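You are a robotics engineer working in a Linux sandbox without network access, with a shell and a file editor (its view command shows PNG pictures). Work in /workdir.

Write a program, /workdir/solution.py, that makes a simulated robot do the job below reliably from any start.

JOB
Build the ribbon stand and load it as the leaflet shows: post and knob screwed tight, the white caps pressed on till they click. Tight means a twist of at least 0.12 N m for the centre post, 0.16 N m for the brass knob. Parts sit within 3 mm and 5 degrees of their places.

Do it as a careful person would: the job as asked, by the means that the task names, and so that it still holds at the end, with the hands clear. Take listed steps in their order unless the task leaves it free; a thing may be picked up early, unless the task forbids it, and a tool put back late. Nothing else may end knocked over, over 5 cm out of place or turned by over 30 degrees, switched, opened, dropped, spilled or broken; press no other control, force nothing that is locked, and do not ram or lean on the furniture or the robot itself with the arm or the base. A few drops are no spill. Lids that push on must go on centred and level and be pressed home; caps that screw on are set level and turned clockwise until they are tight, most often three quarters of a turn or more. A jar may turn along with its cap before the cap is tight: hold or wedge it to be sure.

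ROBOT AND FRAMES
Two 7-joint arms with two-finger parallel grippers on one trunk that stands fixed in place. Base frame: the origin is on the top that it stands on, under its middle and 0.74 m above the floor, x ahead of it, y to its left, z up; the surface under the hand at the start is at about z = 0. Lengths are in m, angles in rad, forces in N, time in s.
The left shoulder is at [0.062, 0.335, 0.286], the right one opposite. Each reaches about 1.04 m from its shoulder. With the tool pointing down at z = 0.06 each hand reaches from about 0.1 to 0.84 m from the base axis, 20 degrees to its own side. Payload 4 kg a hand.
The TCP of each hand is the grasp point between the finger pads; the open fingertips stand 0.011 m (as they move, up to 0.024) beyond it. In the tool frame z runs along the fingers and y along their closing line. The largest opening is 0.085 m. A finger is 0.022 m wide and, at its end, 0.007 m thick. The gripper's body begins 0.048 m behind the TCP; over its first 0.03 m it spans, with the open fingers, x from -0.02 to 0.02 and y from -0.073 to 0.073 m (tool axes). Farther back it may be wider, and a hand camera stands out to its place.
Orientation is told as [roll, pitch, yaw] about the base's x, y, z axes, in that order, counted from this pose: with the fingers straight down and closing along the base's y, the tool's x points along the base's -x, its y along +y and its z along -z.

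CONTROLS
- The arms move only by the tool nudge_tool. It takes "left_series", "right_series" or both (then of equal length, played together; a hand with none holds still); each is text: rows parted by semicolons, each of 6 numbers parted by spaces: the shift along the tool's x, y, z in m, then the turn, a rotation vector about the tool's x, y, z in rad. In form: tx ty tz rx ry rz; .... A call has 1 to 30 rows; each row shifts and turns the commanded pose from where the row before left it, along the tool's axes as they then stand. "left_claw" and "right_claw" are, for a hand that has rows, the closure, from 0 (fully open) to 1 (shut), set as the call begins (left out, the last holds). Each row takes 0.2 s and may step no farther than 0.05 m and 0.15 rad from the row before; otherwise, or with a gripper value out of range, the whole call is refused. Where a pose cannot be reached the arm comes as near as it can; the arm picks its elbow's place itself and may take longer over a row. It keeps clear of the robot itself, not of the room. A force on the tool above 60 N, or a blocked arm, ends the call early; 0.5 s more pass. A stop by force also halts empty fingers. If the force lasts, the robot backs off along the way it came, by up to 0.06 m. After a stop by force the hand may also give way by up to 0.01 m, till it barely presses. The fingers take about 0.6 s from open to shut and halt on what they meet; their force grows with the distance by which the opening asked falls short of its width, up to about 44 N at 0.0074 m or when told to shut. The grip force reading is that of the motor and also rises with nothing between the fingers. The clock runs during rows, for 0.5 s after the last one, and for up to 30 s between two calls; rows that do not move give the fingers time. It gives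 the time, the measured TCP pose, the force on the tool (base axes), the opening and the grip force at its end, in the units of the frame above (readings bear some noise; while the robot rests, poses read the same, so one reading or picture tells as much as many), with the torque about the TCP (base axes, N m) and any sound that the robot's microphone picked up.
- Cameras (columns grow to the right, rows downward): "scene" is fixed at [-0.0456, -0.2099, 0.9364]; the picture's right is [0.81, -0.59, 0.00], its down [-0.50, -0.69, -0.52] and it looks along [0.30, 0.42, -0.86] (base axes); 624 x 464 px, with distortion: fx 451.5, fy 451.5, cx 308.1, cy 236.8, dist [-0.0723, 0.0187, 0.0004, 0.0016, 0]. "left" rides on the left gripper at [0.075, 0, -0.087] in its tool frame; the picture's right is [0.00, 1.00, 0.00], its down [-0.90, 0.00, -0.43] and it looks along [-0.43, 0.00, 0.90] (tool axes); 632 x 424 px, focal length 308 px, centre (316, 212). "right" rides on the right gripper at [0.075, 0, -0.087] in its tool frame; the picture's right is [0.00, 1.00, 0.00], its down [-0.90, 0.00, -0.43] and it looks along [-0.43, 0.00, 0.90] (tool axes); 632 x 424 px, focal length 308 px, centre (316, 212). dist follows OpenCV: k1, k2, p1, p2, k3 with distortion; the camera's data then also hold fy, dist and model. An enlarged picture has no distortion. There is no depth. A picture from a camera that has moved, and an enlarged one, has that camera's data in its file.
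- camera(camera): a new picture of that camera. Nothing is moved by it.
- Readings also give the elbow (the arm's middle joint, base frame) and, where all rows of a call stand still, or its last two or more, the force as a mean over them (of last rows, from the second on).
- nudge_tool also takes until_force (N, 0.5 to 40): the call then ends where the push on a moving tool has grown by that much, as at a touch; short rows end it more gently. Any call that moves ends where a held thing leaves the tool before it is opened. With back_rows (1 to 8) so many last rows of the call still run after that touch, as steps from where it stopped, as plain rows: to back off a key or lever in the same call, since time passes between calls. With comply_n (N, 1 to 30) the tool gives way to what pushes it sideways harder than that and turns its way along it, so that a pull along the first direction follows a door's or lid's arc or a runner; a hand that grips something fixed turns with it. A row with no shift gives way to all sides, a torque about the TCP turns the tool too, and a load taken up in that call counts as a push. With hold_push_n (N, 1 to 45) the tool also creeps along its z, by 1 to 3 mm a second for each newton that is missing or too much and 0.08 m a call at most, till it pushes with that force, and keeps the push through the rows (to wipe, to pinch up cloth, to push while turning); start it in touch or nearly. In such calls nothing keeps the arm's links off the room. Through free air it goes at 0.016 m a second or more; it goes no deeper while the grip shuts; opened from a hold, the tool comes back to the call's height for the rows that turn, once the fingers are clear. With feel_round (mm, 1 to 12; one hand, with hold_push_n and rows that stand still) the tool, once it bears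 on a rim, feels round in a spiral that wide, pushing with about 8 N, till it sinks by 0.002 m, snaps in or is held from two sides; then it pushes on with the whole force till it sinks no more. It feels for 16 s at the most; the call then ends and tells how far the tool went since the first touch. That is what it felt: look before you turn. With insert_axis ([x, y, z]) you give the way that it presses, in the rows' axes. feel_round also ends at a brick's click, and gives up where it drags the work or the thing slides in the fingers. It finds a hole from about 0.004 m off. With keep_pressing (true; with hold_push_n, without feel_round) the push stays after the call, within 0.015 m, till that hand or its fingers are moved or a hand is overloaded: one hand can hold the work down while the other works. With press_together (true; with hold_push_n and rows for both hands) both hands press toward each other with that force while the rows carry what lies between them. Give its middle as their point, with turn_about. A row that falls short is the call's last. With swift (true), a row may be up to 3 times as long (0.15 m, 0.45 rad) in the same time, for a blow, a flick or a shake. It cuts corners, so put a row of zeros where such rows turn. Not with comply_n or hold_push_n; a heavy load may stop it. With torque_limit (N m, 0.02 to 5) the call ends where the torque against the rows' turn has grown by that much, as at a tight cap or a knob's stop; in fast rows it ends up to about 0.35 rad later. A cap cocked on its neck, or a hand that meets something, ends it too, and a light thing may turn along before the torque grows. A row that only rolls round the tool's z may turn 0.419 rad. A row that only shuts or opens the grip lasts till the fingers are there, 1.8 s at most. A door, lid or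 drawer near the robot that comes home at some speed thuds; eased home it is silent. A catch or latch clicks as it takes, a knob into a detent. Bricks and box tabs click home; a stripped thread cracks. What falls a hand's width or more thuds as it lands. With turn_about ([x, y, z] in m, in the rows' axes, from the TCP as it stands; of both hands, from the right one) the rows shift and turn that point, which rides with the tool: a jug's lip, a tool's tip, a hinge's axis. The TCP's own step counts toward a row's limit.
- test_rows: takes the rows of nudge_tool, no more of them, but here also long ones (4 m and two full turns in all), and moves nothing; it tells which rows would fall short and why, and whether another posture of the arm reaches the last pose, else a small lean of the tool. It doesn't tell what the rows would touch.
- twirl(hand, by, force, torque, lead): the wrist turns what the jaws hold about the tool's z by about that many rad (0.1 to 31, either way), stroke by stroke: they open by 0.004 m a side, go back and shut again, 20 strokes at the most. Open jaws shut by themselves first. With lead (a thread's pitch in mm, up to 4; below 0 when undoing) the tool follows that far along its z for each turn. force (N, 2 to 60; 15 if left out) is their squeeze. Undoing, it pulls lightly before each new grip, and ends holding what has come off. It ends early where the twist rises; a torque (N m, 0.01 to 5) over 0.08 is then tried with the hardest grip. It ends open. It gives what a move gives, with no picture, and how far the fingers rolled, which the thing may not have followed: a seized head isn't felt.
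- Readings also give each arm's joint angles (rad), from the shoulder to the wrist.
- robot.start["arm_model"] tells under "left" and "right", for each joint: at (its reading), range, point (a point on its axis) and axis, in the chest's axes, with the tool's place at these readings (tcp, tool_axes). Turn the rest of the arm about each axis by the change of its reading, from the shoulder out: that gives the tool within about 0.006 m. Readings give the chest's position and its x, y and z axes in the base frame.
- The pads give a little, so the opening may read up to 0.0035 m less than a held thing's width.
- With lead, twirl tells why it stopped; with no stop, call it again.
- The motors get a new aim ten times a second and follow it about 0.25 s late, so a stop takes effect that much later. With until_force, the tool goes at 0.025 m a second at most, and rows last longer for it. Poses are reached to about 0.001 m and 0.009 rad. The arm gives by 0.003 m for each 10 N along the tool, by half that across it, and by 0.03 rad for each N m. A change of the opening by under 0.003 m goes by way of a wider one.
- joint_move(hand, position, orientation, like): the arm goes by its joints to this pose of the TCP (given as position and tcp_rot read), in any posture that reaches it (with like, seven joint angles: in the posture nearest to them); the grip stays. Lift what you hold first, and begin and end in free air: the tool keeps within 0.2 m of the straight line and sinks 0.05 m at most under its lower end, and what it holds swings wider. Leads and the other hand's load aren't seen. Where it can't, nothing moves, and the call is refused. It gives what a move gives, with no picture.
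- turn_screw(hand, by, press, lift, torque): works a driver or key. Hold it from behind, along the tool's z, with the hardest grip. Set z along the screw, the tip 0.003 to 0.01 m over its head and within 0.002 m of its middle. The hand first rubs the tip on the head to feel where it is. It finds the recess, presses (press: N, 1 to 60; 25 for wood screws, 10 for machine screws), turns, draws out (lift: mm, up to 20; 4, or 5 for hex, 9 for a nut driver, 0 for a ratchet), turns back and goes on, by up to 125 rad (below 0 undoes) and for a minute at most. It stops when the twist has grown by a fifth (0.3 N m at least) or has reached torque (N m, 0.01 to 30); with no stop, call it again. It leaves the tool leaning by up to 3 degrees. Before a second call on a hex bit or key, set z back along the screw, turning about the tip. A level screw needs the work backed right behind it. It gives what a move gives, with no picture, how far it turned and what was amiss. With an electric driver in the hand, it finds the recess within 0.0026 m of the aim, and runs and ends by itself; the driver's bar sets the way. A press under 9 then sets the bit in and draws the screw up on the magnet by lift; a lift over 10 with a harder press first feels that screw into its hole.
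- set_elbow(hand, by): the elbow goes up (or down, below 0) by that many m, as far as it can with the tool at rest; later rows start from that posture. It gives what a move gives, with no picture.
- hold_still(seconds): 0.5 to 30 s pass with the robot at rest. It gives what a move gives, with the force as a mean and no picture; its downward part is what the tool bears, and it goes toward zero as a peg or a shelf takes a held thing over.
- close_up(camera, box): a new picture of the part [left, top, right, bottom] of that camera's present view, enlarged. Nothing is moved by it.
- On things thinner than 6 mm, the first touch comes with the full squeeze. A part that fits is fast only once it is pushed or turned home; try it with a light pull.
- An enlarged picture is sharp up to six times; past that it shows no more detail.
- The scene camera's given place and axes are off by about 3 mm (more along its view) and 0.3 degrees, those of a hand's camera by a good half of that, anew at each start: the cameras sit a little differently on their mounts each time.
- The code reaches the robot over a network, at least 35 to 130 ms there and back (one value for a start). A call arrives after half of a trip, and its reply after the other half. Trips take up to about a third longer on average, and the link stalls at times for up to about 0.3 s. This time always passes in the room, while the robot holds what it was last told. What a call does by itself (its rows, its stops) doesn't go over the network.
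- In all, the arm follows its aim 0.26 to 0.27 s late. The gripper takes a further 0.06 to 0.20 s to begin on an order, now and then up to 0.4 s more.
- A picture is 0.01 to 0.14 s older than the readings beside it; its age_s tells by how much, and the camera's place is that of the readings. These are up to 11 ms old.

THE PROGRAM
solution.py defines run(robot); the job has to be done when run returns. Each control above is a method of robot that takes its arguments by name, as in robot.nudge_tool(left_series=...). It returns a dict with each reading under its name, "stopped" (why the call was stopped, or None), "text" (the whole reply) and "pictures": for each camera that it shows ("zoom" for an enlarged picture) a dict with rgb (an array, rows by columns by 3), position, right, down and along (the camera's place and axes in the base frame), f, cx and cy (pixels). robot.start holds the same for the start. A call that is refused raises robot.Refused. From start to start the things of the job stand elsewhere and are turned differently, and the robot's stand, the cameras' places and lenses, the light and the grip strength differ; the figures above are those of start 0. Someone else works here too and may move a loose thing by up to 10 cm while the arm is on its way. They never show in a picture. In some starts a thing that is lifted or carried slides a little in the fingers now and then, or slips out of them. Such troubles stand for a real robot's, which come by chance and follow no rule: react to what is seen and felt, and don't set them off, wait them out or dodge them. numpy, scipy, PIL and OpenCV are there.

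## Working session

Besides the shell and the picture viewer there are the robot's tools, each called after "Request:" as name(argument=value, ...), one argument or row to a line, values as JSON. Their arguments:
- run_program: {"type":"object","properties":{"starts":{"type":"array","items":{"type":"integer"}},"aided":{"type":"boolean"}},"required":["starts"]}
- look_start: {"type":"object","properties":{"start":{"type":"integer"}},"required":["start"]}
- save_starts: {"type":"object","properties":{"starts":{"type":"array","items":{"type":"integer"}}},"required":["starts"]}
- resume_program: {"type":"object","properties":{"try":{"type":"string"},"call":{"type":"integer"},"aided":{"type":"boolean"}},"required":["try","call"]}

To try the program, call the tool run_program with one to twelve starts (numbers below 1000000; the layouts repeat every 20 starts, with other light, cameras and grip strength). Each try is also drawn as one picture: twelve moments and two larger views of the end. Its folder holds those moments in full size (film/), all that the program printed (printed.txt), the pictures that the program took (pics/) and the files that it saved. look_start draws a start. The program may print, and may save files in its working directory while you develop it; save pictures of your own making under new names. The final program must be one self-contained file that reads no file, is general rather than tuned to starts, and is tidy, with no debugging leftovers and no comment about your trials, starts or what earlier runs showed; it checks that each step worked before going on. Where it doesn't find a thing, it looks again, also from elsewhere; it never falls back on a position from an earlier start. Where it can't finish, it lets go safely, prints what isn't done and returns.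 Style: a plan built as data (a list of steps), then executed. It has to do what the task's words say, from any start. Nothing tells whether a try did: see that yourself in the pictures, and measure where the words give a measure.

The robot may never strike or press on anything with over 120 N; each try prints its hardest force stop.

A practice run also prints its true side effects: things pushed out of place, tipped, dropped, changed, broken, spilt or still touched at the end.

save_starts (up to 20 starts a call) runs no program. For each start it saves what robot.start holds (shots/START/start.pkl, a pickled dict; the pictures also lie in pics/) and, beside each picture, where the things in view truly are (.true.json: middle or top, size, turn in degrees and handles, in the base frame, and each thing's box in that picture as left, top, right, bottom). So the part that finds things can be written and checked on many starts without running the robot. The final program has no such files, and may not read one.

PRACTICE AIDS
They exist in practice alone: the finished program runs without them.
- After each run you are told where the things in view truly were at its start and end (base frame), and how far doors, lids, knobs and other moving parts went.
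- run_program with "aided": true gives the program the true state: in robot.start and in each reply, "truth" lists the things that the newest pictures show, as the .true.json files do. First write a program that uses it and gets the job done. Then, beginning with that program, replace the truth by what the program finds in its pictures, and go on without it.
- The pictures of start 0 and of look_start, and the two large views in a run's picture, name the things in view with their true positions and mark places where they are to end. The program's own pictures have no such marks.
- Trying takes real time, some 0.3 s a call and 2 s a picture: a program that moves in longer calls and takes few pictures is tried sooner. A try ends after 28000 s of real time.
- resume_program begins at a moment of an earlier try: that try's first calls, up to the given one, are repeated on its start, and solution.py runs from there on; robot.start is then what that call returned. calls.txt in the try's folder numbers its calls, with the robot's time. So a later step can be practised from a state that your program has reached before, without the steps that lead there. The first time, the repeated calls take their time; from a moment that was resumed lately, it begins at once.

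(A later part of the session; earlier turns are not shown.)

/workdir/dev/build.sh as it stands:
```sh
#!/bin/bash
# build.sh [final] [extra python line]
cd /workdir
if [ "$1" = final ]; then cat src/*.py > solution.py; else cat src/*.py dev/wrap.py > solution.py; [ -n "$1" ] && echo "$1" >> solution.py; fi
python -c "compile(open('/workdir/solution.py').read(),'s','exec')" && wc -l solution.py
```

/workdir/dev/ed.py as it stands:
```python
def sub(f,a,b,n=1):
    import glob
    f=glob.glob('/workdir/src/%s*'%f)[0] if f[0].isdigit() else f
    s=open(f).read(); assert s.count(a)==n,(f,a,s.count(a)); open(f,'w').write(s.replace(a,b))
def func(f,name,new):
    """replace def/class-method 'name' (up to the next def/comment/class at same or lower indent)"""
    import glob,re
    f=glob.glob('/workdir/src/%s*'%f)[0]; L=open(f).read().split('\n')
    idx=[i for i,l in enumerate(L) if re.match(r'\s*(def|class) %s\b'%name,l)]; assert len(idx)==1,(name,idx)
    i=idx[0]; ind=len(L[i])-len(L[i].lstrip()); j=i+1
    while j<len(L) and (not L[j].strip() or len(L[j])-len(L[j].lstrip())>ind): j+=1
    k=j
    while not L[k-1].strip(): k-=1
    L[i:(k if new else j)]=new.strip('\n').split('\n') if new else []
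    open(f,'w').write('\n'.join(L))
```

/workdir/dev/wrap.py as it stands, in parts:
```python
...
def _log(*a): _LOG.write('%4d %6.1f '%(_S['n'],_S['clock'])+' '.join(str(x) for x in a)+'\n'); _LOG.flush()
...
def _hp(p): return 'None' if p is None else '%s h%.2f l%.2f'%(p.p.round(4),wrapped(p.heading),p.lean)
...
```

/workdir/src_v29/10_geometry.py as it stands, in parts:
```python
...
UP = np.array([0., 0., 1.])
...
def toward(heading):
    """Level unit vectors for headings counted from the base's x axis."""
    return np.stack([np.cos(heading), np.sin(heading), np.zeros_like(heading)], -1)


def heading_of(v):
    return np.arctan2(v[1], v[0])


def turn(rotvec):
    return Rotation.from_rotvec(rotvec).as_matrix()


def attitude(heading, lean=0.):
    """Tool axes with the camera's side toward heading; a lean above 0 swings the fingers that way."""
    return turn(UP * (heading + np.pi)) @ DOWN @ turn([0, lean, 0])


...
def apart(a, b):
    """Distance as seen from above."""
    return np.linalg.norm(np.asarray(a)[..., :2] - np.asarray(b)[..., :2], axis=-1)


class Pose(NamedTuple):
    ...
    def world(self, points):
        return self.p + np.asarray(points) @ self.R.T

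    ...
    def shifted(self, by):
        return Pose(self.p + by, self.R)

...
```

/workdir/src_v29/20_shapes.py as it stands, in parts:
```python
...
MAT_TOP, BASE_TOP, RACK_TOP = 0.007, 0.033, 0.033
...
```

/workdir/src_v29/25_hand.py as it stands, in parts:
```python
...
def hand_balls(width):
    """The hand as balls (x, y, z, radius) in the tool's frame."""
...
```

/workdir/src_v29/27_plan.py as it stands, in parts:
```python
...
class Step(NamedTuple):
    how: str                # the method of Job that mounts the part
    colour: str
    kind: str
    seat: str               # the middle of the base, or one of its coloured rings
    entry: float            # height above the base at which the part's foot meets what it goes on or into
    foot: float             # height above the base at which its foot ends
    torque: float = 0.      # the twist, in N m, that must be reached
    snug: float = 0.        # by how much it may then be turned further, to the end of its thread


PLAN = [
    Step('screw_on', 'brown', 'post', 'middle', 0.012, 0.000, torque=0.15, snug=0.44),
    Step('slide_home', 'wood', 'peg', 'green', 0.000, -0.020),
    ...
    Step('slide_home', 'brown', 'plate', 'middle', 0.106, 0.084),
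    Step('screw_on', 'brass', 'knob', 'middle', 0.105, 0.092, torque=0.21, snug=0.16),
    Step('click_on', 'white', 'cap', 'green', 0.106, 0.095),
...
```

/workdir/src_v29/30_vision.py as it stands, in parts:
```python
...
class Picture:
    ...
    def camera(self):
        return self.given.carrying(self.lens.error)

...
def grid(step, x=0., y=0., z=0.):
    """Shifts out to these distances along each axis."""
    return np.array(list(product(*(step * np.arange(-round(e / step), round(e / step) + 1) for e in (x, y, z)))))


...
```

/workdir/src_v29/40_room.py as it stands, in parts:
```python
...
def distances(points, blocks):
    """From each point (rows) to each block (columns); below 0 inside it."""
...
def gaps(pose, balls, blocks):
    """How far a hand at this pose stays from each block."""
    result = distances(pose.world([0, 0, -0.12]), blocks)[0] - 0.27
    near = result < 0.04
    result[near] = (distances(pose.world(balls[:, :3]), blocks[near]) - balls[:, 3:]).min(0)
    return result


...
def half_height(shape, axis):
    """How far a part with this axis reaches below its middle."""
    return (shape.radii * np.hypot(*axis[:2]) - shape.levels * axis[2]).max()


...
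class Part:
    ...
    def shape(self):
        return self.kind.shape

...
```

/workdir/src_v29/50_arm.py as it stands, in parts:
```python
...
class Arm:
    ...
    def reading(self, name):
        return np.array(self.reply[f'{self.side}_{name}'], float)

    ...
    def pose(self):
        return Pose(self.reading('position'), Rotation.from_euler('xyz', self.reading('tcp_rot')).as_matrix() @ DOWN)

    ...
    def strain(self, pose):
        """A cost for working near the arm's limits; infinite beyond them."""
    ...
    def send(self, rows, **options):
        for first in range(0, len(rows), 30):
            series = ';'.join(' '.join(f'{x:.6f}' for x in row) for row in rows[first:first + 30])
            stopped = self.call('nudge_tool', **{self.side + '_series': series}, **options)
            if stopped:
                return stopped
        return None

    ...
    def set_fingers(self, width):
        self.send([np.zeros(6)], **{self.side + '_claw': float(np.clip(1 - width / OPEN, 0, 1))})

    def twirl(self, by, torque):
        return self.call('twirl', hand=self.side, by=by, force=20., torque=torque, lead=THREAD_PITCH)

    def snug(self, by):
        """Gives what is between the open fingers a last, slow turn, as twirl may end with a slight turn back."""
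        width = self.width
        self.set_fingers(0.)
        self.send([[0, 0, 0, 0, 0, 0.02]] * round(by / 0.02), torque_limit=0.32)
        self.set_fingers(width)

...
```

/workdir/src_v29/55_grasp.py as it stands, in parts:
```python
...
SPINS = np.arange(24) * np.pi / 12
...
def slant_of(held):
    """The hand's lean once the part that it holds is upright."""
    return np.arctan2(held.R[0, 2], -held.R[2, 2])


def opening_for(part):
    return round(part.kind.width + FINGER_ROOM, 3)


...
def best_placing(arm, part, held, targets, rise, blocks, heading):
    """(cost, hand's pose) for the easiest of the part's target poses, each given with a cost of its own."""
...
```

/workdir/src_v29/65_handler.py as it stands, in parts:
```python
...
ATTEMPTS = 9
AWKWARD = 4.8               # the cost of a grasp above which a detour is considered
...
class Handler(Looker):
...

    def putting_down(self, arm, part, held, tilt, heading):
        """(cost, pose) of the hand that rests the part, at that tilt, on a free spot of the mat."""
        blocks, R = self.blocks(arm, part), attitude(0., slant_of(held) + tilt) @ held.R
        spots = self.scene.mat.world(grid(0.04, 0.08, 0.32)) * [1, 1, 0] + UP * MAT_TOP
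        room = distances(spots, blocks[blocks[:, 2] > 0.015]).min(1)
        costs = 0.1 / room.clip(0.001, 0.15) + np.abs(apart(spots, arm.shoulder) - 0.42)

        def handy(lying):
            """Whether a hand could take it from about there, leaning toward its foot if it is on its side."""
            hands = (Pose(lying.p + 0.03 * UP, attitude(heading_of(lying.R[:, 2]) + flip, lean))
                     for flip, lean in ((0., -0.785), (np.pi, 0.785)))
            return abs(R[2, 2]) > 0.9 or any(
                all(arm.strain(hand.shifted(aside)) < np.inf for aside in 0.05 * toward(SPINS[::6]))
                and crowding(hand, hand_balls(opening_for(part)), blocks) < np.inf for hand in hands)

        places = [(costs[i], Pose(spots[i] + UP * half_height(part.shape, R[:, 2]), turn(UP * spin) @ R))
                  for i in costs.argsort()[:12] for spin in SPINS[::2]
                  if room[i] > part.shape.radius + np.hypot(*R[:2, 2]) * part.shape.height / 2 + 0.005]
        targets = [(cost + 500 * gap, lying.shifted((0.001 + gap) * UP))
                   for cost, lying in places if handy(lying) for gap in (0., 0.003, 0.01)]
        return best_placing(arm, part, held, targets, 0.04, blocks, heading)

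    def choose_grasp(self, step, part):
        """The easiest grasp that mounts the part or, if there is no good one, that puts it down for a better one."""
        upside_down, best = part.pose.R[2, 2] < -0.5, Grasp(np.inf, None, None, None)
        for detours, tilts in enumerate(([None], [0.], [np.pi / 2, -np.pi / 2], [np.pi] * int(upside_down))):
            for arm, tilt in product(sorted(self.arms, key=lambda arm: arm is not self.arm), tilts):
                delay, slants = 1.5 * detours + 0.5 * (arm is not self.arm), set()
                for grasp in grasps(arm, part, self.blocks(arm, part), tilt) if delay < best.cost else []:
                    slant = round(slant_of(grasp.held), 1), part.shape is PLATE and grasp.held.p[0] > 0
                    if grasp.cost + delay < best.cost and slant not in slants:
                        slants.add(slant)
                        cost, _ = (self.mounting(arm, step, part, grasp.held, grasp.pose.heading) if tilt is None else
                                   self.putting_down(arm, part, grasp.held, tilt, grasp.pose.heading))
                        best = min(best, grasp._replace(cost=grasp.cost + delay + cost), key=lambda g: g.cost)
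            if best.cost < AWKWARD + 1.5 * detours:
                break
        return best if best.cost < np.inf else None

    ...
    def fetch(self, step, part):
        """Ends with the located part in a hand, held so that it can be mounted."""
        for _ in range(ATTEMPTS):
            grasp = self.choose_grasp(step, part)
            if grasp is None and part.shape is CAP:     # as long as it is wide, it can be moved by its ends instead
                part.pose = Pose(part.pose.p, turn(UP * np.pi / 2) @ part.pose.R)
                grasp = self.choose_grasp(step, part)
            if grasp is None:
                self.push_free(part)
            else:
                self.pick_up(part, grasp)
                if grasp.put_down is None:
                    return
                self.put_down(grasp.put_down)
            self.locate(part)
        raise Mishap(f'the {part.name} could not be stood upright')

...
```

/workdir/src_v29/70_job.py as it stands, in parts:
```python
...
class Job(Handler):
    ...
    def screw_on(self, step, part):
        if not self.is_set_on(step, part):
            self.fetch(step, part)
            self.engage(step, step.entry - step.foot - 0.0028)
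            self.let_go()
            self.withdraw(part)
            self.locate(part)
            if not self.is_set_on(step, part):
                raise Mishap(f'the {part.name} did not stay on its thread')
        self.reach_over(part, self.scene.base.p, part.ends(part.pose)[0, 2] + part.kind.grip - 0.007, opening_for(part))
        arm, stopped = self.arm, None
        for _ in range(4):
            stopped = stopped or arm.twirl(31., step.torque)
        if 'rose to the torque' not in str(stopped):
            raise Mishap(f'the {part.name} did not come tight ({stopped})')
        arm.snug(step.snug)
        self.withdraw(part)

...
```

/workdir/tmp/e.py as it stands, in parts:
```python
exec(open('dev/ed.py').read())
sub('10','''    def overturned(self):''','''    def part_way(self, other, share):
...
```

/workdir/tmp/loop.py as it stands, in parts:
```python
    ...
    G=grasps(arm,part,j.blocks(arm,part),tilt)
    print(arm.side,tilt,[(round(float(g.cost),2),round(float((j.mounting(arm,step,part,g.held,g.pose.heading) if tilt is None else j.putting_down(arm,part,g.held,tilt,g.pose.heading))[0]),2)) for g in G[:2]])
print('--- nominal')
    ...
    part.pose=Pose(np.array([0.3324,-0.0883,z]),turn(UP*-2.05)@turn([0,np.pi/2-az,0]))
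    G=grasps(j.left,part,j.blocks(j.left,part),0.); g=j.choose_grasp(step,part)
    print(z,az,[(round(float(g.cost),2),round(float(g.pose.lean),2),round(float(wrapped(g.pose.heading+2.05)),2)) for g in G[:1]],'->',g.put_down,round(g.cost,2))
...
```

```bash
cd /workdir && python - <<'E'
exec(open('dev/ed.py').read())
func('65','putting_down','''
    def putting_down(self, arm, part, held, tilt, heading):
        """(cost, pose) of the hand that rests the part, at that tilt, on a free spot of the mat."""
        blocks, R = self.blocks(arm, part), attitude(0., slant_of(held) + tilt) @ held.R
        spots = self.scene.mat.world(grid(0.04, 0.08, 0.32)) * [1, 1, 0] + UP * MAT_TOP
        raised = blocks[blocks[:, 2] > 0.015]
        room = distances(spots, raised).min(1)
        costs = 0.1 / room.clip(0.001, 0.15) + np.abs(apart(spots, arm.shoulder) - 0.42)

        def retaking(lying):
            """A cost for taking it up again from about there, leaning toward its foot if it is on its side."""
            if abs(R[2, 2]) > 0.9:
                return 0.
            for flip, lean in ((0., -0.785), (np.pi, 0.785)):
                hand = Pose(lying.p + 0.03 * UP, attitude(heading_of(lying.R[:, 2]) + flip, lean))
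                if all(arm.strain(hand.shifted(aside)) < np.inf for aside in 0.05 * toward(SPINS[::6])):
                    gap = gaps(hand, hand_balls(opening_for(part)), raised).min()
                    return 30 * max(0, 0.05 - gap) if gap > 0 else np.inf
            return np.inf

        places = [(costs[i], Pose(spots[i] + UP * half_height(part.shape, R[:, 2]), turn(UP * spin) @ R))
                  for i in costs.argsort()[:12] for spin in SPINS[::2]
                  if room[i] > part.shape.radius + np.hypot(*R[:2, 2]) * part.shape.height / 2 + 0.005]
        places = [(cost + retaking(lying), lying) for cost, lying in places]
        targets = [(cost + 500 * drop, lying.shifted((0.001 + drop) * UP))
                   for cost, lying in places for drop in (0., 0.003, 0.01)]
        return best_placing(arm, part, held, targets, 0.04, blocks, heading)
''')
sub('65','''    def choose_grasp(self, step, part):
        """The easiest grasp that mounts the part or, if there is no good one, that puts it down for a better one."""''','''    def choose_grasp(self, step, part, awkward):
        """The easiest grasp that mounts the part or, if all are that awkward, that puts it down for a better one."""''')
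sub('65','if best.cost < AWKWARD + 1.5 * detours:','if best.cost < awkward + 1.5 * detours:')
sub('65','''        for _ in range(ATTEMPTS):
            grasp = self.choose_grasp(step, part)
''','''        for awkward in AWKWARD + 1.5 * np.arange(ATTEMPTS):     # each detour makes it less choosy
            grasp = self.choose_grasp(step, part, awkward)
''')
sub('65','''                grasp = self.choose_grasp(step, part)
''','''                grasp = self.choose_grasp(step, part, awkward)
''')
E
grep -n "choose_grasp" dev/*.py | cut -c1-120; grep twirl runs/039_start816/calls.txt; grep -A6 twirl runs/039_start816/calls.txt | tail -8; head -c 1500 dev/fuzz.py
```

```text
dev/marg.py:3:rng=np.random.default_rng(1); _cg=Job.choose_grasp
dev/marg.py:8:Job.choose_grasp=cg
dev/wrap.py:59:_wrap(Job,'choose_grasp',lambda s,r,*a:'PRINT no grasp' if r is None else ' grasp %s cost %.2f %s held %s
122 338.3 s twirl
123 389.1 s twirl
672 1302.0 s twirl
673 1361.9 s twirl
674 1415.0 s twirl
673 1361.9 s twirl
674 1415.0 s twirl
675 1416.7 s nudge_tool
676 1419.4 s nudge_tool
677 1420.6 s nudge_tool
678 1421.8 s nudge_tool
679 1423.4 s joint_move
680 1425.2 s joint_move
FUZZ=1
exec(open('/workdir/dev/kin.py').read())
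import io,contextlib,collections
rng=np.random.default_rng(int(sys.argv[1])); res=collections.Counter(); t0=time.time()
while time.time()-t0<float(sys.argv[2]):
    n=rng.choice([0,2,3,5,8,9,13,15,18,19]); j,r=job_for(n); i=rng.choice([0,0,1,3,4,5,6,9,11,13,14,14,15,17]); r.step=PLAN[i]
    for st,p in zip(PLAN[:i],j.scene.parts): p.pose=j.seat(st,p); p.mounted=True
    p=j.scene.parts[i]; src=p.pose.p
    for q in j.scene.parts[i+1:]:
        if q.name==p.name: q.name+='x'
    for _ in range(200):
        u=rng.uniform(); pl=src*(1-u)+j.scene.base.p*u+rng.normal(size=3)*0.05
        if sys.argv[3]=='base': pl=j.scene.base.p+rng.uniform(0.02,0.088)*toward(rng.uniform(0,6.28))
        tilt=0 if p.shape is PLATE else np.pi/2 if p.is_long else rng.choice([0,np.pi/2,np.pi/2]+[np.pi]*(not p.is_roll)+[0.97]*(p.shape is KNOB))
        R=turn(toward(rng.uniform(0,6.28))*tilt)@turn(UP*rng.uniform(0,6.28)); fl=floor_under(at_height(pl,0.04 if sys.argv[3]=="base" else 0.02),j.scene.ground())
        p.pose=Pose(at_height(pl,fl+half_height(p.shape,R[:,2])),R); B=j.scene.blocks(p); g=gaps(p.pose,p.balls(ORIGIN),B[B[:,2]>fl+0.001]).min()
        if 0<g<(0.004 if sys.argv[3]=='tight' else 1): break
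    else: continue
    pose=p.pose; EV.clear(); out=io.StringIO(); ATTEMPTS=8
    try:
        with contextlib.redirect_stdout(out): j.locate(p); getattr(j,r.step.how)(r.step,p)
        res[p.kind.shape is CAP and 'cap' or r.step.kind,'ok']+=1; res[
```

```bash
cd /workdir && for d in runs/039_* runs/038_*; do echo -n "$(grep -c twirl $d/calls.txt) "; done; cat > tmp/extra.py <<'E'
def _run(robot):
    j=Job(robot); a=j.arm=min(j.arms,key=lambda a:a.pose.p[2])
    def peek(t):
        T=robot.camera(camera=a.side)['truth']+robot.camera(camera='scene')['truth']
        _log(t,sorted({(x['name'][-5:],x['yaw'],*x['centre'][:2]) for x in T if any(k in x['name'] for k in('post','knob','plate','stand peg'))}),_hp(a.pose),a.reading('moment'),a.reading('grip_force'))
    peek('before'); a.twirl(31.,0.21); peek('twirled')
    for by in (0.16,0.08,0.16):
        w=a.width; a.set_fingers(0.); peek('shut'); a.send([[0,0,0,0,0,0.02]]*round(by/0.02),torque_limit=0.32); peek('turned'); a.set_fingers(w); peek('open')
E
dev/build.sh "$(cat tmp/extra.py)"
```

```text
5 5 5 5 5 5 5 5 5 5 5 5 5 5 5 5 1874 solution.py
```

Request:
resume_program(
  try="039_start816",
  call=673,
  aided=true,
)

```text
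start 816: the program ran to its end; ended at 1432 s after 32 calls; force stops 0; side effects: none; picture: runs/040_start816/film.png
truly, at the start (base frame, m): stand peg middle [0.42, 0.57, 0.076], turned -90.0 degrees; stand peg middle [0.42, 0.52, 0.076], turned -90.0 degrees; stand peg middle [0.42, 0.47, 0.076], turned -90.0 degrees; ribbon spool middle [0.332, -0.147, 0.017], turned -9.0 degrees; ribbon spool middle [0.452, 0.078, 0.02], turned 170.0 degrees; ribbon spool middle [0.357, -0.056, 0.02], turned -45.0 degrees; tape roll middle [0.543, -0.105, 0.013], turned 48.0 degrees; tape roll middle [0.538, -0.022, 0.013], turned -119.0 degrees; tape roll middle [0.319, 0.101, 0.02], turned 25.0 degrees; twine bobbin middle [0.085, 0.091, 0.013], turned 34.0 degrees; twine bobbin middle [0.174, 0.171, 0.013], turned 51.0 degrees; top plate middle [0.289, 0.532, 0.027], turned -80.0 degrees; centre post middle [0.42, 0.415, 0.066], turned -90.0 degrees; peg cap middle [0.448, 0.64, 0.013], turned -149.0 degrees; peg cap middle [0.182, 0.312, 0.01], turned 118.0 degrees; peg cap middle [0.494, 0.592, 0.01], turned -55.0 degrees
truly, at the end (base frame, m): stand peg middle [0.371, 0.25, 0.076], turned -150.0 degrees; stand peg middle [0.287, 0.299, 0.076], turned -59.0 degrees; stand peg middle [0.286, 0.202, 0.076], turned -135.0 degrees; ribbon spool middle [0.37, 0.25, 0.046], turned -55.0 degrees; ribbon spool middle [0.37, 0.25, 0.072], turned -100.0 degrees; ribbon spool middle [0.37, 0.251, 0.098], turned -105.0 degrees; tape roll middle [0.287, 0.3, 0.046], turned 33.0 degrees; tape roll middle [0.287, 0.299, 0.072], turned -119.0 degrees; tape roll middle [0.287, 0.3, 0.098], turned 69.0 degrees; twine bobbin middle [0.286, 0.203, 0.046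], turned -71.0 degrees; twine bobbin middle [0.286, 0.202, 0.072], turned 143.0 degrees; twine bobbin middle [0.287, 0.202, 0.098], turned 81.0 degrees; top plate middle [0.329, 0.25, 0.121], turned -90.0 degrees; centre post middle [0.315, 0.25, 0.086], turned -120.0 degrees; peg cap middle [0.448, 0.641, 0.013], turned -147.0 degrees; peg cap middle [0.182, 0.312, 0.01], turned 118.0 degrees
```

```bash
cd /workdir && cp final_v29.py solution.py; sed "s/[()',]//g" runs/040_start816/log.txt | cut -c1-290
```

```text
   2    0.0 before [ post -120.0 0.315 0.25 d peg -150.0 0.371 0.25 d peg -135.0 0.287 0.202 d peg -60.0 0.287 0.299 plate -90.0 0.33 0.25] [0.3149 0.2504 0.1569] h1.64 l-0.01 [ 0.03  0.   -0.03] 0.1
   3 1416.5 STOPPED twirl the twist at the wrist rose to the torque asked for
   3 1416.5 TWIRL {hand: left by: 31.0 force: 20.0 torque: 0.21 lead: 1.25} 8.098 5 [0.3151 0.2509 0.1562] [-0.002 0.021 0.607]
   5 1416.5 twirled [ post -118.0 0.315 0.25 d peg -150.0 0.371 0.251 d peg -135.0 0.288 0.201 d peg -59.0 0.286 0.299 plate -88.0 0.329 0.25] [0.3151 0.2509 0.1562] h-2.53 l0.02 [-0.02  0.02  0.  ] 0.1
   6 1418.0     fingers 0.000 -> 0.0295 29.2 N F[-0.1 -0.7  0.1] [0.3151 0.2509 0.1563]
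   8 1418.0 shut [ post -118.0 0.315 0.25 d peg -135.0 0.287 0.201 d peg -59.0 0.286 0.299 plate -88.0 0.329 0.25] [0.3151 0.2509 0.1563] h-2.53 l0.02 [-0.02 -0.01 -0.04] 29.2
   9 1420.9 STOPPED nudge_tool stopped in row 6 left hand: the torque grew by the amount asked; the commanded pose is now the measured one
  11 1420.9 turned [ post -120.0 0.315 0.25 d peg -135.0 0.286 0.202 d peg -59.0 0.287 0.299 plate -90.0 0.329 0.25] [0.315  0.2508 0.1563] h-2.62 l0.02 [ 0.03 -0.03 -0.03] 29.2
  12 1422.2     fingers 0.044 -> 0.0446 0.0 N F[ 0.1  0.1 -0.7] [0.315  0.2508 0.1562]
  14 1422.2 open [ post -120.0 0.315 0.25 d peg -150.0 0.371 0.25 d peg -135.0 0.286 0.202 d peg -59.0 0.287 0.299 plate -90.0 0.329 0.25] [0.315  0.2508 0.1562] h-2.62 l0.02 [ 0.02 -0.01 -0.01] 0.0
  15 1424.2     fingers 0.000 -> 0.0297 28.7 N F[ 0.1 -0.1 -0.6] [0.315  0.2508 0.1563]
  17 1424.2 shut [ post -120.0 0.315 0.25 d peg -135.0 0.286 0.202 d peg -59.0 0.287 0.299 plate -90.0 0.329 0.25] [0.315  0.2508 0.1563] h-2.62 l0.02 [0.02 0.02 0.01] 28.7
  18 1425.6 STOPPED nudge_tool stopped in row 3 left hand: the torque grew by the amount asked; the commanded pose is now the measured one
  20 1425.6 turned [ post -120.0 0.315 0.25 d peg -135.0 0.287 0.202 d peg -59.0 0.287 0.299 plate -90.0 0.329 0.25] [0.315  0.2507 0.1563] h-2.64 l0.02 [ 0.02 -0.02 -0.16] 28.8
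  21 1427.0 TWIST left [-0.74  0.5  -1.37  2.24  0.62  0.9   1.61]
  21 1427.0     fingers 0.045 -> 0.0456 0.0 N F[-0.1 -0.1  0. ] [0.315  0.2508 0.1563]
  23 1427.0 open [ post -120.0 0.315 0.25 d peg -150.0 0.371 0.25 d peg -135.0 0.287 0.202 d peg -59.0 0.287 0.299 plate -90.0 0.329 0.25] [0.315  0.2508 0.1563] h-2.63 l0.02 [0.02 0.02 0.  ] 0.0
  24 1429.1 TWIST left [-0.74  0.5  -1.37  2.24  0.62  0.9   1.61]
  24 1429.1     fingers 0.000 -> 0.0297 28.7 N F[ 0.3 -1.  -0.1] [0.315  0.2508 0.1564]
  26 1429.1 shut [ post -120.0 0.315 0.25 d peg -135.0 0.287 0.202 d peg -59.0 0.287 0.299 plate -90.0 0.329 0.25] [0.315  0.2508 0.1564] h-2.63 l0.02 [0.02 0.02 0.01] 28.7
  27 1430.4 TWIST left [-0.74  0.51 -1.38  2.24  0.63  0.91  1.62]
  27 1430.4 STOPPED nudge_tool stopped in row 3 left hand: the torque grew by the amount asked; the commanded pose is now the measured one
  29 1430.4 turned [ post -120.0 0.315 0.25 d peg -135.0 0.286 0.202 d peg -59.0 0.287 0.299 plate -90.0 0.329 0.25] [0.3151 0.2508 0.1564] h-2.65 l0.02 [ 0.01  0.   -0.13] 29.4
  30 1431.9 TWIST left [-0.74  0.5  -1.38  2.24  0.63  0.9   1.62]
  30 1431.9     fingers 0.046 -> 0.0465 0.1 N F[ 0.1 -0.4  0.4] [0.3151 0.2508 0.1563]
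  32 1431.9 open [ post -120.0 0.315 0.25 d peg -150.0 0.371 0.25 d peg -135.0 0.286 0.202 d peg -59.0 0.287 0.299 plate -90.0 0.329 0.25] [0.3151 0.2508 0.1563] h-2.64 l0.02 [ 0.01  0.   -0.01] 0.1
  32 1431.9 END cpu 2 real 1261 mem 97
```

```bash
cd /workdir && python - <<'E'
exec(open('dev/ed.py').read())
sub('27',"    snug: float = 0.        # by how much it may then be turned further, to the end of its thread","    snug: tuple = ()        # the slow turns that it then gets at most, to the end of its thread")
sub('27','snug=0.44','snug=(0.44,)'); sub('27','snug=0.16','snug=(0.16, 0.16)')
sub('70','''        arm.snug(step.snug)
''','''        for by in step.snug:
            arm.snug(by)
''')
sub('50','a last, slow turn','a slow turn')
E
python dev/undef.py | grep -v "unused local"
sed -i 's/j.choose_grasp(step,part)/j.choose_grasp(step,part,AWKWARD+1.5)/' tmp/loop.py; python tmp/loop.py | sed -n '/nominal/,/why/p' | awk '{printf "%s %s:%s | ",$1,$2,substr($(NF-1),1,4)}'; echo
(timeout 500 python dev/fuzz.py 5 300 any 2>&1 | tail -8 | cut -c1-420) & timeout 550 python dev/kin.py 9 12 15 16 19 7 | cut -c1-200; wait
```

```text
unused globals {'run'}
unused methods set()
long lines []
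--- nominal:--- | 0.016 -0.06:-1.5 | 0.016 -0.02:0.0 | 0.016 0:0.0 | 0.016 0.02:0.0 | 0.016 0.04:0.0 | 0.016 0.08:0.0 | 0.017 -0.06:-1.5 | 0.017 -0.02:0.0 | 0.017 0:0.0 | 0.017 0.02:0.0 | 0.017 0.04:0.0 | 0.017 0.08:0.0 | 0.018 -0.06:-1.5 | 0.018 -0.02:0.0 | 0.018 0:0.0 | 0.018 0.02:0.0 | 0.018 0.04:0.0 | 0.018 0.08:0.0 | --- why:--- | 
9 sim 1022 calls 616 cpu 33 ['put plate', 'put knob', 'put knob', 'put cap', 'put cap']
12 sim 1038 calls 570 cpu 34 ['put knob', 'put knob']
15 sim 871 calls 525 cpu 28 []
16 sim 954 calls 571 cpu 33 ['put knob', 'put knob']
19 sim 1022 calls 612 cpu 36 ['put cap', 'put cap', 'put cap', 'put cap', 'put cap']
7 sim 975 calls 563 cpu 30 ['put plate', 'put knob']
15 brown plate [0.234 0.205 0.011] [0. 0. 1.] now [0.234 0.205 0.011] base 0.176 the hands cannot get at the brown plate ['PUSH']
5 wood peg [ 0.482 -0.031  0.006] [-0.01  1.   -0.  ] now [0.481 0.029 0.006] base 0.168 the wood peg could not be stood upright ['PUSH', 'PUSH', 'PUSH', 'PUSH', 'PUSH', 'PUSH', 'PUSH', 'PUSH']
3 wood peg [0.442 0.072 0.013] [ 0.91  0.41 -0.  ] now [0.442 0.072 0.013] base 0.177 the hands cannot get at the wood peg ['PUSH']
19 red spool [0.129 0.19  0.027] [-0.98 -0.21 -0.  ] now [0.129 0.19  0.027] base 0.196 there is no free way for the hand []
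8 brown plate [0.282 0.436 0.011] [0. 0. 1.] now [0.282 0.436 0.011] base 0.287 the brown plate could not be stood uprig ['PUSH', 'PUSH', 'PUSH', 'PUSH', 'PUSH', 'PUSH', 'PUSH', 'PUSH']
[('push', 0), (('bobbin', 'ok'), 5), (('cap', 'ok'), 14), (('knob', 'ok'), 13), (('peg', 'FAIL'), 2), (('peg', 'ok'), 10), (('plate', 'FAIL'), 2), (('plate', 'ok'), 7), (('post', 'ok'), 20), (('spool', 'FAIL'), 1), (('spool', 'ok'), 5), (('tape', 'ok'), 13)]
```

```bash
cd /workdir && dev/build.sh final && cp solution.py final_v30.py && cp -r src src_v30 && md5sum solution.py
```

```text
1758 solution.py
25f266c5c12019a6aca7e6df0dd498f5  solution.py
```

Request:
run_program(
  starts=[909,929,912,915,916,919,905,908],
)

```text
start 909: the program ran to its end; ended at 1608 s after 936 calls; force stops 0; side effects: none; picture: runs/041_start909/film.png
truly, at the start (base frame, m): stand peg middle [0.42, 0.47, 0.076], turned -90.0 degrees; stand peg middle [0.42, 0.42, 0.076], turned -90.0 degrees; stand peg middle [0.42, 0.37, 0.076], turned -90.0 degrees; ribbon spool middle [0.33, -0.092, 0.02], turned -90.0 degrees; ribbon spool middle [0.443, -0.177, 0.02], turned -139.0 degrees; ribbon spool middle [0.452, 0.171, 0.02], turned -90.0 degrees; tape roll middle [0.33, -0.008, 0.02], turned -90.0 degrees; tape roll middle [0.458, -0.273, 0.013], turned -150.0 degrees; twine bobbin middle [0.095, -0.173, 0.013], turned 123.0 degrees; twine bobbin middle [0.35, -0.173, 0.02], turned 13.0 degrees; twine bobbin middle [0.438, -0.038, 0.02], turned -46.0 degrees; top plate middle [0.289, 0.432, 0.027], turned -80.0 degrees; centre post middle [0.42, 0.315, 0.066], turned -90.0 degrees; peg cap middle [0.529, 0.39, 0.01], turned -54.0 degrees; brass knob middle [0.135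, 0.422, 0.012], turned 165.0 degrees; stand base middle [0.315, 0.15, 0.026], turned -90.0 degrees
truly, at the end (base frame, m): stand peg middle [0.371, 0.15, 0.076], turned -90.0 degrees; stand peg middle [0.287, 0.199, 0.076], turned -180.0 degrees; stand peg middle [0.287, 0.102, 0.076], turned -135.0 degrees; ribbon spool middle [0.371, 0.151, 0.046], turned -115.0 degrees; ribbon spool middle [0.37, 0.15, 0.072], turned -154.0 degrees; ribbon spool middle [0.371, 0.15, 0.098], turned -91.0 degrees; tape roll middle [0.287, 0.199, 0.046], turned -8.0 degrees; tape roll middle [0.287, 0.199, 0.072], turned -150.0 degrees; tape roll middle [0.286, 0.198, 0.098], turned -180.0 degrees; twine bobbin middle [0.287, 0.102, 0.046], turned 78.0 degrees; twine bobbin middle [0.287, 0.102, 0.072], turned 13.0 degrees; twine bobbin middle [0.287, 0.102, 0.098], turned -46.0 degrees; top plate middle [0.354, 0.45, 0.026], turned -80.0 degrees; centre post middle [0.315, 0.15, 0.086], turned -90.0 degrees; peg cap middle [0.108, 0.243, 0.01], turned 168.0 degrees; brass knob middle [0.135, 0.422, 0.012], turned 165.0 degrees
truly, parts that move: closet door slides from 0 (shut) to 880 (open) mm: 880 at the start, 880 to 880 on the way, 880 at the end
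Setback: the brown plate slipped out of the fingers.
Setback: the brown plate was not found.
Setback: the brown plate was not found.
Setback: the place cannot be seen.
Setback: the place cannot be seen.
Setback: the place cannot be seen.
Setback: the place cannot be seen.
Setback: the place cannot be seen.
Setback: the place cannot be seen.
Setback: the place cannot be seen.
Stopping, as the brown plate could not be mounted. Not mounted: brown plate, brass knob, white cap, white cap, white cap.

start 929: the program ran to its end; ended at 1800 s after 929 calls; force stops 0; side effects: none; picture: runs/041_start929/film.png
truly, at the start (base frame, m): stand peg middle [0.42, 0.47, 0.076], turned -90.0 degrees; stand peg middle [0.42, 0.42, 0.076], turned -90.0 degrees; stand peg middle [0.42, 0.37, 0.076], turned -90.0 degrees; ribbon spool middle [0.33, -0.092, 0.02], turned -90.0 degrees; ribbon spool middle [0.443, -0.177, 0.02], turned -139.0 degrees; ribbon spool middle [0.452, 0.171, 0.02], turned -90.0 degrees; tape roll middle [0.216, -0.018, 0.02], turned -99.0 degrees; tape roll middle [0.33, -0.008, 0.02], turned -90.0 degrees; tape roll middle [0.458, -0.273, 0.013], turned -150.0 degrees; twine bobbin middle [0.095, -0.173, 0.013], turned 123.0 degrees; twine bobbin middle [0.35, -0.173, 0.02], turned 13.0 degrees; twine bobbin middle [0.438, -0.038, 0.02], turned -46.0 degrees; top plate middle [0.289, 0.432, 0.027], turned -80.0 degrees; centre post middle [0.42, 0.315, 0.066], turned -90.0 degrees; peg cap middle [0.177, 0.066, 0.01], turned 87.0 degrees; peg cap middle [0.529, 0.39, 0.01], turned -54.0 degrees
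truly, at the end (base frame, m): stand peg middle [0.371, 0.15, 0.076], turned -90.0 degrees; stand peg middle [0.287, 0.199, 0.076], turned 180.0 degrees; ribbon spool middle [0.37, 0.15, 0.046], turned -120.0 degrees; ribbon spool middle [0.371, 0.15, 0.072], turned -154.0 degrees; ribbon spool middle [0.371, 0.151, 0.098], turned -91.0 degrees; tape roll middle [0.287, 0.199, 0.046], turned -9.0 degrees; tape roll middle [0.287, 0.199, 0.072], turned -45.0 degrees; tape roll middle [0.288, 0.198, 0.098], turned -164.0 degrees; twine bobbin middle [0.286, 0.102, 0.046], turned -11.0 degrees; twine bobbin middle [0.287, 0.102, 0.072], turned 28.0 degrees; twine bobbin middle [0.287, 0.101, 0.098], turned -46.0 degrees; top plate middle [0.329, 0.15, 0.121], turned -90.0 degrees; centre post middle [0.315, 0.15, 0.086], turned -135.0 degrees; peg cap middle [0.371, 0.15, 0.138], turned -16.0 degrees; peg cap middle [0.287, 0.102, 0.138], turned -114.0 degrees; peg cap middle [0.287, 0.199, 0.138], turned -177.0 degrees
The ribbon stand is built and loaded.

start 912: the program ran to its end; ended at 1815 s after 924 calls; force stops 0; side effects: none; picture: runs/041_start912/film.png
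truly, at the start (base frame, m): stand peg middle [0.42, 0.57, 0.076], turned -90.0 degrees; stand peg middle [0.42, 0.52, 0.076], turned -90.0 degrees; stand peg middle [0.42, 0.47, 0.076], turned -90.0 degrees; ribbon spool middle [0.172, 0.084, 0.017], turned -88.0 degrees; ribbon spool middle [0.184, -0.112, 0.018], turned 26.0 degrees; ribbon spool middle [0.139, 0.166, 0.013], turned -120.0 degrees; tape roll middle [0.41, 0.097, 0.02], turned 163.0 degrees; tape roll middle [0.297, 0.045, 0.02], turned -50.0 degrees; tape roll middle [0.209, -0.011, 0.02], turned 48.0 degrees; twine bobbin middle [0.369, -0.197, 0.013], turned -91.0 degrees; twine bobbin middle [0.552, -0.082, 0.013], turned 44.0 degrees; twine bobbin middle [0.498, -0.19, 0.013], turned 113.0 degrees; top plate middle [0.289, 0.532, 0.027], turned -80.0 degrees; centre post middle [0.42, 0.415, 0.066], turned -90.0 degrees; peg cap middle [0.541, 0.548, 0.01], turned 114.0 degrees; peg cap middle [0.137, 0.422, 0.01], turned -52.0 degrees
truly, at the end (base frame, m): stand peg middle [0.37, 0.25, 0.076], turned -132.0 degrees; stand peg middle [0.287, 0.299, 0.076], turned -57.0 degrees; ribbon spool middle [0.371, 0.251, 0.046], turned -58.0 degrees; ribbon spool middle [0.371, 0.251, 0.072], turned 26.0 degrees; ribbon spool middle [0.371, 0.251, 0.098], turned -34.0 degrees; tape roll middle [0.287, 0.298, 0.046], turned 54.0 degrees; tape roll middle [0.287, 0.299, 0.072], turned -140.0 degrees; tape roll middle [0.286, 0.298, 0.098], turned 57.0 degrees; twine bobbin middle [0.286, 0.202, 0.046], turned -27.0 degrees; twine bobbin middle [0.287, 0.202, 0.072], turned 44.0 degrees; twine bobbin middle [0.287, 0.201, 0.098], turned 68.0 degrees; top plate middle [0.329, 0.25, 0.121],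 turned -91.0 degrees; centre post middle [0.315, 0.25, 0.086], turned -90.0 degrees; peg cap middle [0.287, 0.299, 0.138], turned 99.0 degrees; peg cap middle [0.37, 0.25, 0.138], turned -52.0 degrees; peg cap middle [0.287, 0.202, 0.138], turned 18.0 degrees
Setback: the green bobbin slipped out of the fingers.
Setback: the brass knob is no longer where it was seen.
The ribbon stand is built and loaded.

start 915: the program ran to its end; ended at 1717 s after 881 calls; force stops 0; side effects: none; picture: runs/041_start915/film.png
truly, at the start (base frame, m): stand peg middle [0.42, 0.37, 0.076], turned -90.0 degrees; stand peg middle [0.42, 0.32, 0.076], turned -90.0 degrees; stand peg middle [0.42, 0.27, 0.076], turned -90.0 degrees; ribbon spool middle [0.413, -0.13, 0.02], turned -81.0 degrees; ribbon spool middle [0.414, -0.312, 0.02], turned -168.0 degrees; ribbon spool middle [0.487, -0.234, 0.017], turned -108.0 degrees; tape roll middle [0.185, -0.288, 0.018], turned 133.0 degrees; tape roll middle [0.313, -0.152, 0.02], turned -60.0 degrees; tape roll middle [0.277, -0.386, 0.013], turned 142.0 degrees; twine bobbin middle [0.066, -0.15, 0.013], turned 66.0 degrees; twine bobbin middle [0.176, 0.081, 0.017], turned -154.0 degrees; twine bobbin middle [0.232, -0.095, 0.02], turned 72.0 degrees; top plate middle [0.289, 0.332, 0.027], turned -80.0 degrees; centre post middle [0.42, 0.215, 0.066], turned -90.0 degrees; peg cap middle [0.391, 0.482, 0.01], turned 141.0 degrees; peg cap middle [0.109, 0.161, 0.01], turned -145.0 degrees
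truly, at the end (base frame, m): stand peg middle [0.287, 0.098, 0.076], turned -180.0 degrees; stand peg middle [0.287, 0.001, 0.076], turned -121.0 degrees; ribbon spool middle [0.372, 0.049, 0.046], turned -96.0 degrees; ribbon spool middle [0.372, 0.05, 0.072], turned 162.0 degrees; ribbon spool middle [0.371, 0.051, 0.098], turned -109.0 degrees; tape roll middle [0.287, 0.097, 0.072], turned -61.0 degrees; tape roll middle [0.288, 0.099, 0.098], turned 157.0 degrees; twine bobbin middle [0.287, 0.002, 0.072], turned 145.0 degrees; twine bobbin middle [0.287, 0.001, 0.098], turned 87.0 degrees; top plate middle [0.329, 0.05, 0.121], turned -90.0 degrees; centre post middle [0.315, 0.05, 0.086], turned -120.0 degrees; peg cap middle [0.371, 0.05, 0.138], turned -160.0 degrees; pink t-shirt middle [0.339, -0.525, 0.035], its own corners (two of the hem, then the upper outer ends) [[0.258, -0.521, 0.002], [0.334, -0.502, 0.001], [0.355, -0.623, 0.001], [0.278, -0.452, 0.003]], the middle of its top edge [0.43, -0.578, 0.002], 17% lying open; closet door middle [0.027, -0.766, 0.317], slid to 0.88 (shut 0.0, open 0.88); round rest middle [0.275, 0.33, 0.015], turned -90.0 degrees; peg block middle [0.42, 0.292, 0.02], turned -90.0 degrees
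truly, parts that move: closet door slides from 0 (shut) to 880 (open) mm: 880 at the start, 880 to 880 on the way, 880 at the end
Setback: the green bobbin is no longer where it was seen.
The ribbon stand is built and loaded.

start 916: the program ran to its end; ended at 1659 s after 811 calls; force stops 0; side effects: none; picture: runs/041_start916/film.png
truly, at the start (base frame, m): stand peg middle [0.42, 0.57, 0.076], turned -90.0 degrees; stand peg middle [0.42, 0.52, 0.076], turned -90.0 degrees; stand peg middle [0.42, 0.47, 0.076], turned -90.0 degrees; ribbon spool middle [0.332, -0.147, 0.017], turned -9.0 degrees; ribbon spool middle [0.452, 0.078, 0.02], turned 170.0 degrees; ribbon spool middle [0.357, -0.056, 0.02], turned -45.0 degrees; tape roll middle [0.543, -0.105, 0.013], turned 48.0 degrees; tape roll middle [0.538, -0.022, 0.013], turned -119.0 degrees; tape roll middle [0.319, 0.101, 0.02], turned 25.0 degrees; twine bobbin middle [0.085, 0.091, 0.013], turned 34.0 degrees; twine bobbin middle [0.167, 0.079, 0.013], turned -142.0 degrees; twine bobbin middle [0.174, 0.171, 0.013], turned 51.0 degrees; top plate middle [0.289, 0.532, 0.027], turned -80.0 degrees; centre post middle [0.42, 0.415, 0.066], turned -90.0 degrees; peg cap middle [0.448, 0.64, 0.013], turned -149.0 degrees; peg cap middle [0.182, 0.312, 0.01], turned 118.0 degrees
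truly, at the end (base frame, m): stand peg middle [0.287, 0.299, 0.076], turned -57.0 degrees; stand peg middle [0.287, 0.202, 0.076], turned -147.0 degrees; ribbon spool middle [0.371, 0.251, 0.046], turned -54.0 degrees; ribbon spool middle [0.372, 0.251, 0.072], turned 170.0 degrees; ribbon spool middle [0.371, 0.252, 0.098], turned -106.0 degrees; tape roll middle [0.287, 0.298, 0.046], turned 26.0 degrees; tape roll middle [0.287, 0.299, 0.072], turned 177.0 degrees; tape roll middle [0.287, 0.299, 0.098], turned 70.0 degrees; twine bobbin middle [0.288, 0.202, 0.046], turned -55.0 degrees; twine bobbin middle [0.287, 0.202, 0.072], turned 143.0 degrees; twine bobbin middle [0.288, 0.202, 0.098], turned 81.0 degrees; top plate middle [0.329, 0.25, 0.121], turned -90.0 degrees; centre post middle [0.315, 0.25, 0.086], turned -120.0 degrees; peg cap middle [0.287, 0.202, 0.138], turned -143.0 degrees; peg cap middle [0.371, 0.25, 0.138], turned 133.0 degrees; peg cap middle [0.287, 0.299, 0.138], turned -87.0 degrees
The ribbon stand is built and loaded.

start 919: the program ran to its end; ended at 2040 s after 1101 calls; force stops 0; side effects: none; picture: runs/041_start919/film.png
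truly, at the start (base frame, m): stand peg middle [0.42, 0.57, 0.076], turned -90.0 degrees; stand peg middle [0.42, 0.52, 0.076], turned -90.0 degrees; stand peg middle [0.42, 0.47, 0.076], turned -90.0 degrees; ribbon spool middle [0.175, 0.072, 0.017], turned -164.0 degrees; ribbon spool middle [0.416, -0.076, 0.02], turned -90.0 degrees; ribbon spool middle [0.242, -0.1, 0.02], turned -38.0 degrees; tape roll middle [0.343, 0.082, 0.02], turned 26.0 degrees; tape roll middle [0.171, 0.322, 0.016], turned 1.0 degrees; tape roll middle [0.474, -0.18, 0.013], turned 140.0 degrees; twine bobbin middle [0.457, 0.046, 0.02], turned 58.0 degrees; twine bobbin middle [0.33, -0.093, 0.02], turned 139.0 degrees; twine bobbin middle [0.507, -0.09, 0.013], turned 98.0 degrees; top plate middle [0.289, 0.532, 0.027], turned -80.0 degrees; centre post middle [0.42, 0.415, 0.066], turned -90.0 degrees; peg cap middle [0.137, 0.536, 0.01], turned -28.0 degrees; peg cap middle [0.515, 0.345, 0.01], turned 42.0 degrees
truly, at the end (base frame, m): stand peg middle [0.371, 0.25, 0.076], turned -148.0 degrees; ribbon spool middle [0.371, 0.25, 0.046], turned -164.0 degrees; ribbon spool middle [0.372, 0.251, 0.072], turned -91.0 degrees; ribbon spool middle [0.371, 0.251, 0.098], turned -39.0 degrees; tape roll middle [0.287, 0.3, 0.046], turned -169.0 degrees; tape roll middle [0.287, 0.299, 0.072], turned 45.0 degrees; tape roll middle [0.288, 0.298, 0.098], turned 141.0 degrees; twine bobbin middle [0.287, 0.201, 0.046], turned -77.0 degrees; twine bobbin middle [0.287, 0.202, 0.072], turned 154.0 degrees; twine bobbin middle [0.288, 0.202, 0.098], turned 114.0 degrees; top plate middle [0.329, 0.25, 0.121], turned -90.0 degrees; centre post middle [0.315, 0.25, 0.086], turned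 -90.0 degrees; peg cap middle [0.288, 0.299, 0.138], turned -88.0 degrees; peg cap middle [0.371, 0.25, 0.138], turned -39.0 degrees; peg cap middle [0.287, 0.202, 0.138], turned 3.0 degrees; brass knob middle [0.315, 0.25, 0.137], turned -164.0 degrees
Setback: the wood peg does not go onto its seat.
Setback: the cream bobbin is no longer where it was seen.
Setback: the white cap slipped out of the fingers.
The ribbon stand is built and loaded.

start 905: the program ran to its end; ended at 1563 s after 807 calls; force stops 0; side effects: none; picture: runs/041_start905/film.png
truly, at the start (base frame, m): stand peg middle [0.42, 0.27, 0.076], turned -90.0 degrees; stand peg middle [0.42, 0.22, 0.076], turned -90.0 degrees; stand peg middle [0.42, 0.17, 0.076], turned -90.0 degrees; ribbon spool middle [0.445, -0.506, 0.013], turned 62.0 degrees; ribbon spool middle [0.533, -0.456, 0.013], turned 26.0 degrees; ribbon spool middle [0.122, -0.122, 0.013], turned -107.0 degrees; tape roll middle [0.249, -0.449, 0.017], turned 104.0 degrees; tape roll middle [0.422, -0.205, 0.02], turned 140.0 degrees; tape roll middle [0.383, -0.349, 0.02], turned 76.0 degrees; twine bobbin middle [0.526, -0.316, 0.013], turned -166.0 degrees; twine bobbin middle [0.315, -0.318, 0.02], turned 89.0 degrees; twine bobbin middle [0.206, -0.362, 0.02], turned -138.0 degrees; top plate middle [0.289, 0.232, 0.027], turned -80.0 degrees; centre post middle [0.42, 0.115, 0.066], turned -90.0 degrees; peg cap middle [0.506, 0.228, 0.01], turned -10.0 degrees; peg cap middle [0.548, 0.264, 0.01], turned -119.0 degrees
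truly, at the end (base frame, m): stand peg middle [0.371, -0.05, 0.076], turned -91.0 degrees; ribbon spool middle [0.37, -0.05, 0.046], turned 46.0 degrees; ribbon spool middle [0.37, -0.05, 0.072], turned -4.0 degrees; ribbon spool middle [0.37, -0.05, 0.098], turned -168.0 degrees; tape roll middle [0.286, -0.001, 0.046], turned 116.0 degrees; tape roll middle [0.287, -0.001, 0.072], turned 154.0 degrees; tape roll middle [0.287, -0.001, 0.098], turned 106.0 degrees; twine bobbin middle [0.287, -0.098, 0.046], turned -121.0 degrees; twine bobbin middle [0.286, -0.098, 0.072], turned -107.0 degrees; twine bobbin middle [0.286, -0.098, 0.098], turned -108.0 degrees; top plate middle [0.329, -0.05, 0.121], turned -91.0 degrees; centre post middle [0.315, -0.05, 0.086], turned -90.0 degrees; peg cap middle [0.371, -0.05, 0.138], turned 35.0 degrees; peg cap middle [0.287, -0.001, 0.138], turned -149.0 degrees; peg cap middle [0.286, -0.098, 0.138], turned -154.0 degrees; brass knob middle [0.315, -0.05, 0.137], turned -171.0 degrees
The ribbon stand is built and loaded.

start 908: the program ran to its end; ended at 1783 s after 880 calls; force stops 0; side effects: none; picture: runs/041_start908/film.png
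truly, at the start (base frame, m): stand peg middle [0.42, 0.47, 0.076], turned -90.0 degrees; stand peg middle [0.42, 0.42, 0.076], turned -90.0 degrees; stand peg middle [0.42, 0.37, 0.076], turned -90.0 degrees; ribbon spool middle [0.504, -0.222, 0.013], turned 106.0 degrees; ribbon spool middle [0.174, 0.004, 0.017], turned -61.0 degrees; ribbon spool middle [0.37, -0.269, 0.013], turned 99.0 degrees; tape roll middle [0.144, -0.22, 0.013], turned 147.0 degrees; tape roll middle [0.168, 0.218, 0.013], turned 91.0 degrees; tape roll middle [0.263, 0.006, 0.02], turned -44.0 degrees; twine bobbin middle [0.445, 0.1, 0.02], turned 12.0 degrees; twine bobbin middle [0.205, -0.079, 0.02], turned -117.0 degrees; twine bobbin middle [0.286, -0.109, 0.02], turned -20.0 degrees; top plate middle [0.289, 0.432, 0.027], turned -80.0 degrees; centre post middle [0.42, 0.315, 0.066], turned -90.0 degrees; peg cap middle [0.559, 0.502, 0.01], turned 64.0 degrees; peg cap middle [0.212, 0.33, 0.017], turned 30.0 degrees
truly, at the end (base frame, m): stand peg middle [0.286, 0.203, 0.076], turned -89.0 degrees; ribbon spool middle [0.367, 0.151, 0.046], turned -29.0 degrees; ribbon spool middle [0.368, 0.152, 0.072], turned -61.0 degrees; ribbon spool middle [0.368, 0.153, 0.098], turned 54.0 degrees; tape roll middle [0.286, 0.203, 0.046], turned -107.0 degrees; tape roll middle [0.285, 0.202, 0.072], turned -104.0 degrees; tape roll middle [0.286, 0.202, 0.098], turned -49.0 degrees; twine bobbin middle [0.282, 0.105, 0.046], turned -4.0 degrees; twine bobbin middle [0.283, 0.106, 0.072], turned -103.0 degrees; twine bobbin middle [0.283, 0.105, 0.098], turned -22.0 degrees; top plate middle [0.305, 0.141, 0.121], turned 149.0 degrees; centre post middle [0.312, 0.153, 0.086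], turned -123.0 degrees; peg cap middle [0.283, 0.106, 0.138], turned 79.0 degrees; peg cap middle [0.286, 0.203, 0.138], turned 16.0 degrees; peg cap middle [0.368, 0.151, 0.138], turned 156.0 degrees; brass knob middle [0.312, 0.153, 0.137], turned -179.0 degrees
Setback: the blue tape is no longer where it was seen.
The ribbon stand is built and loaded.
```

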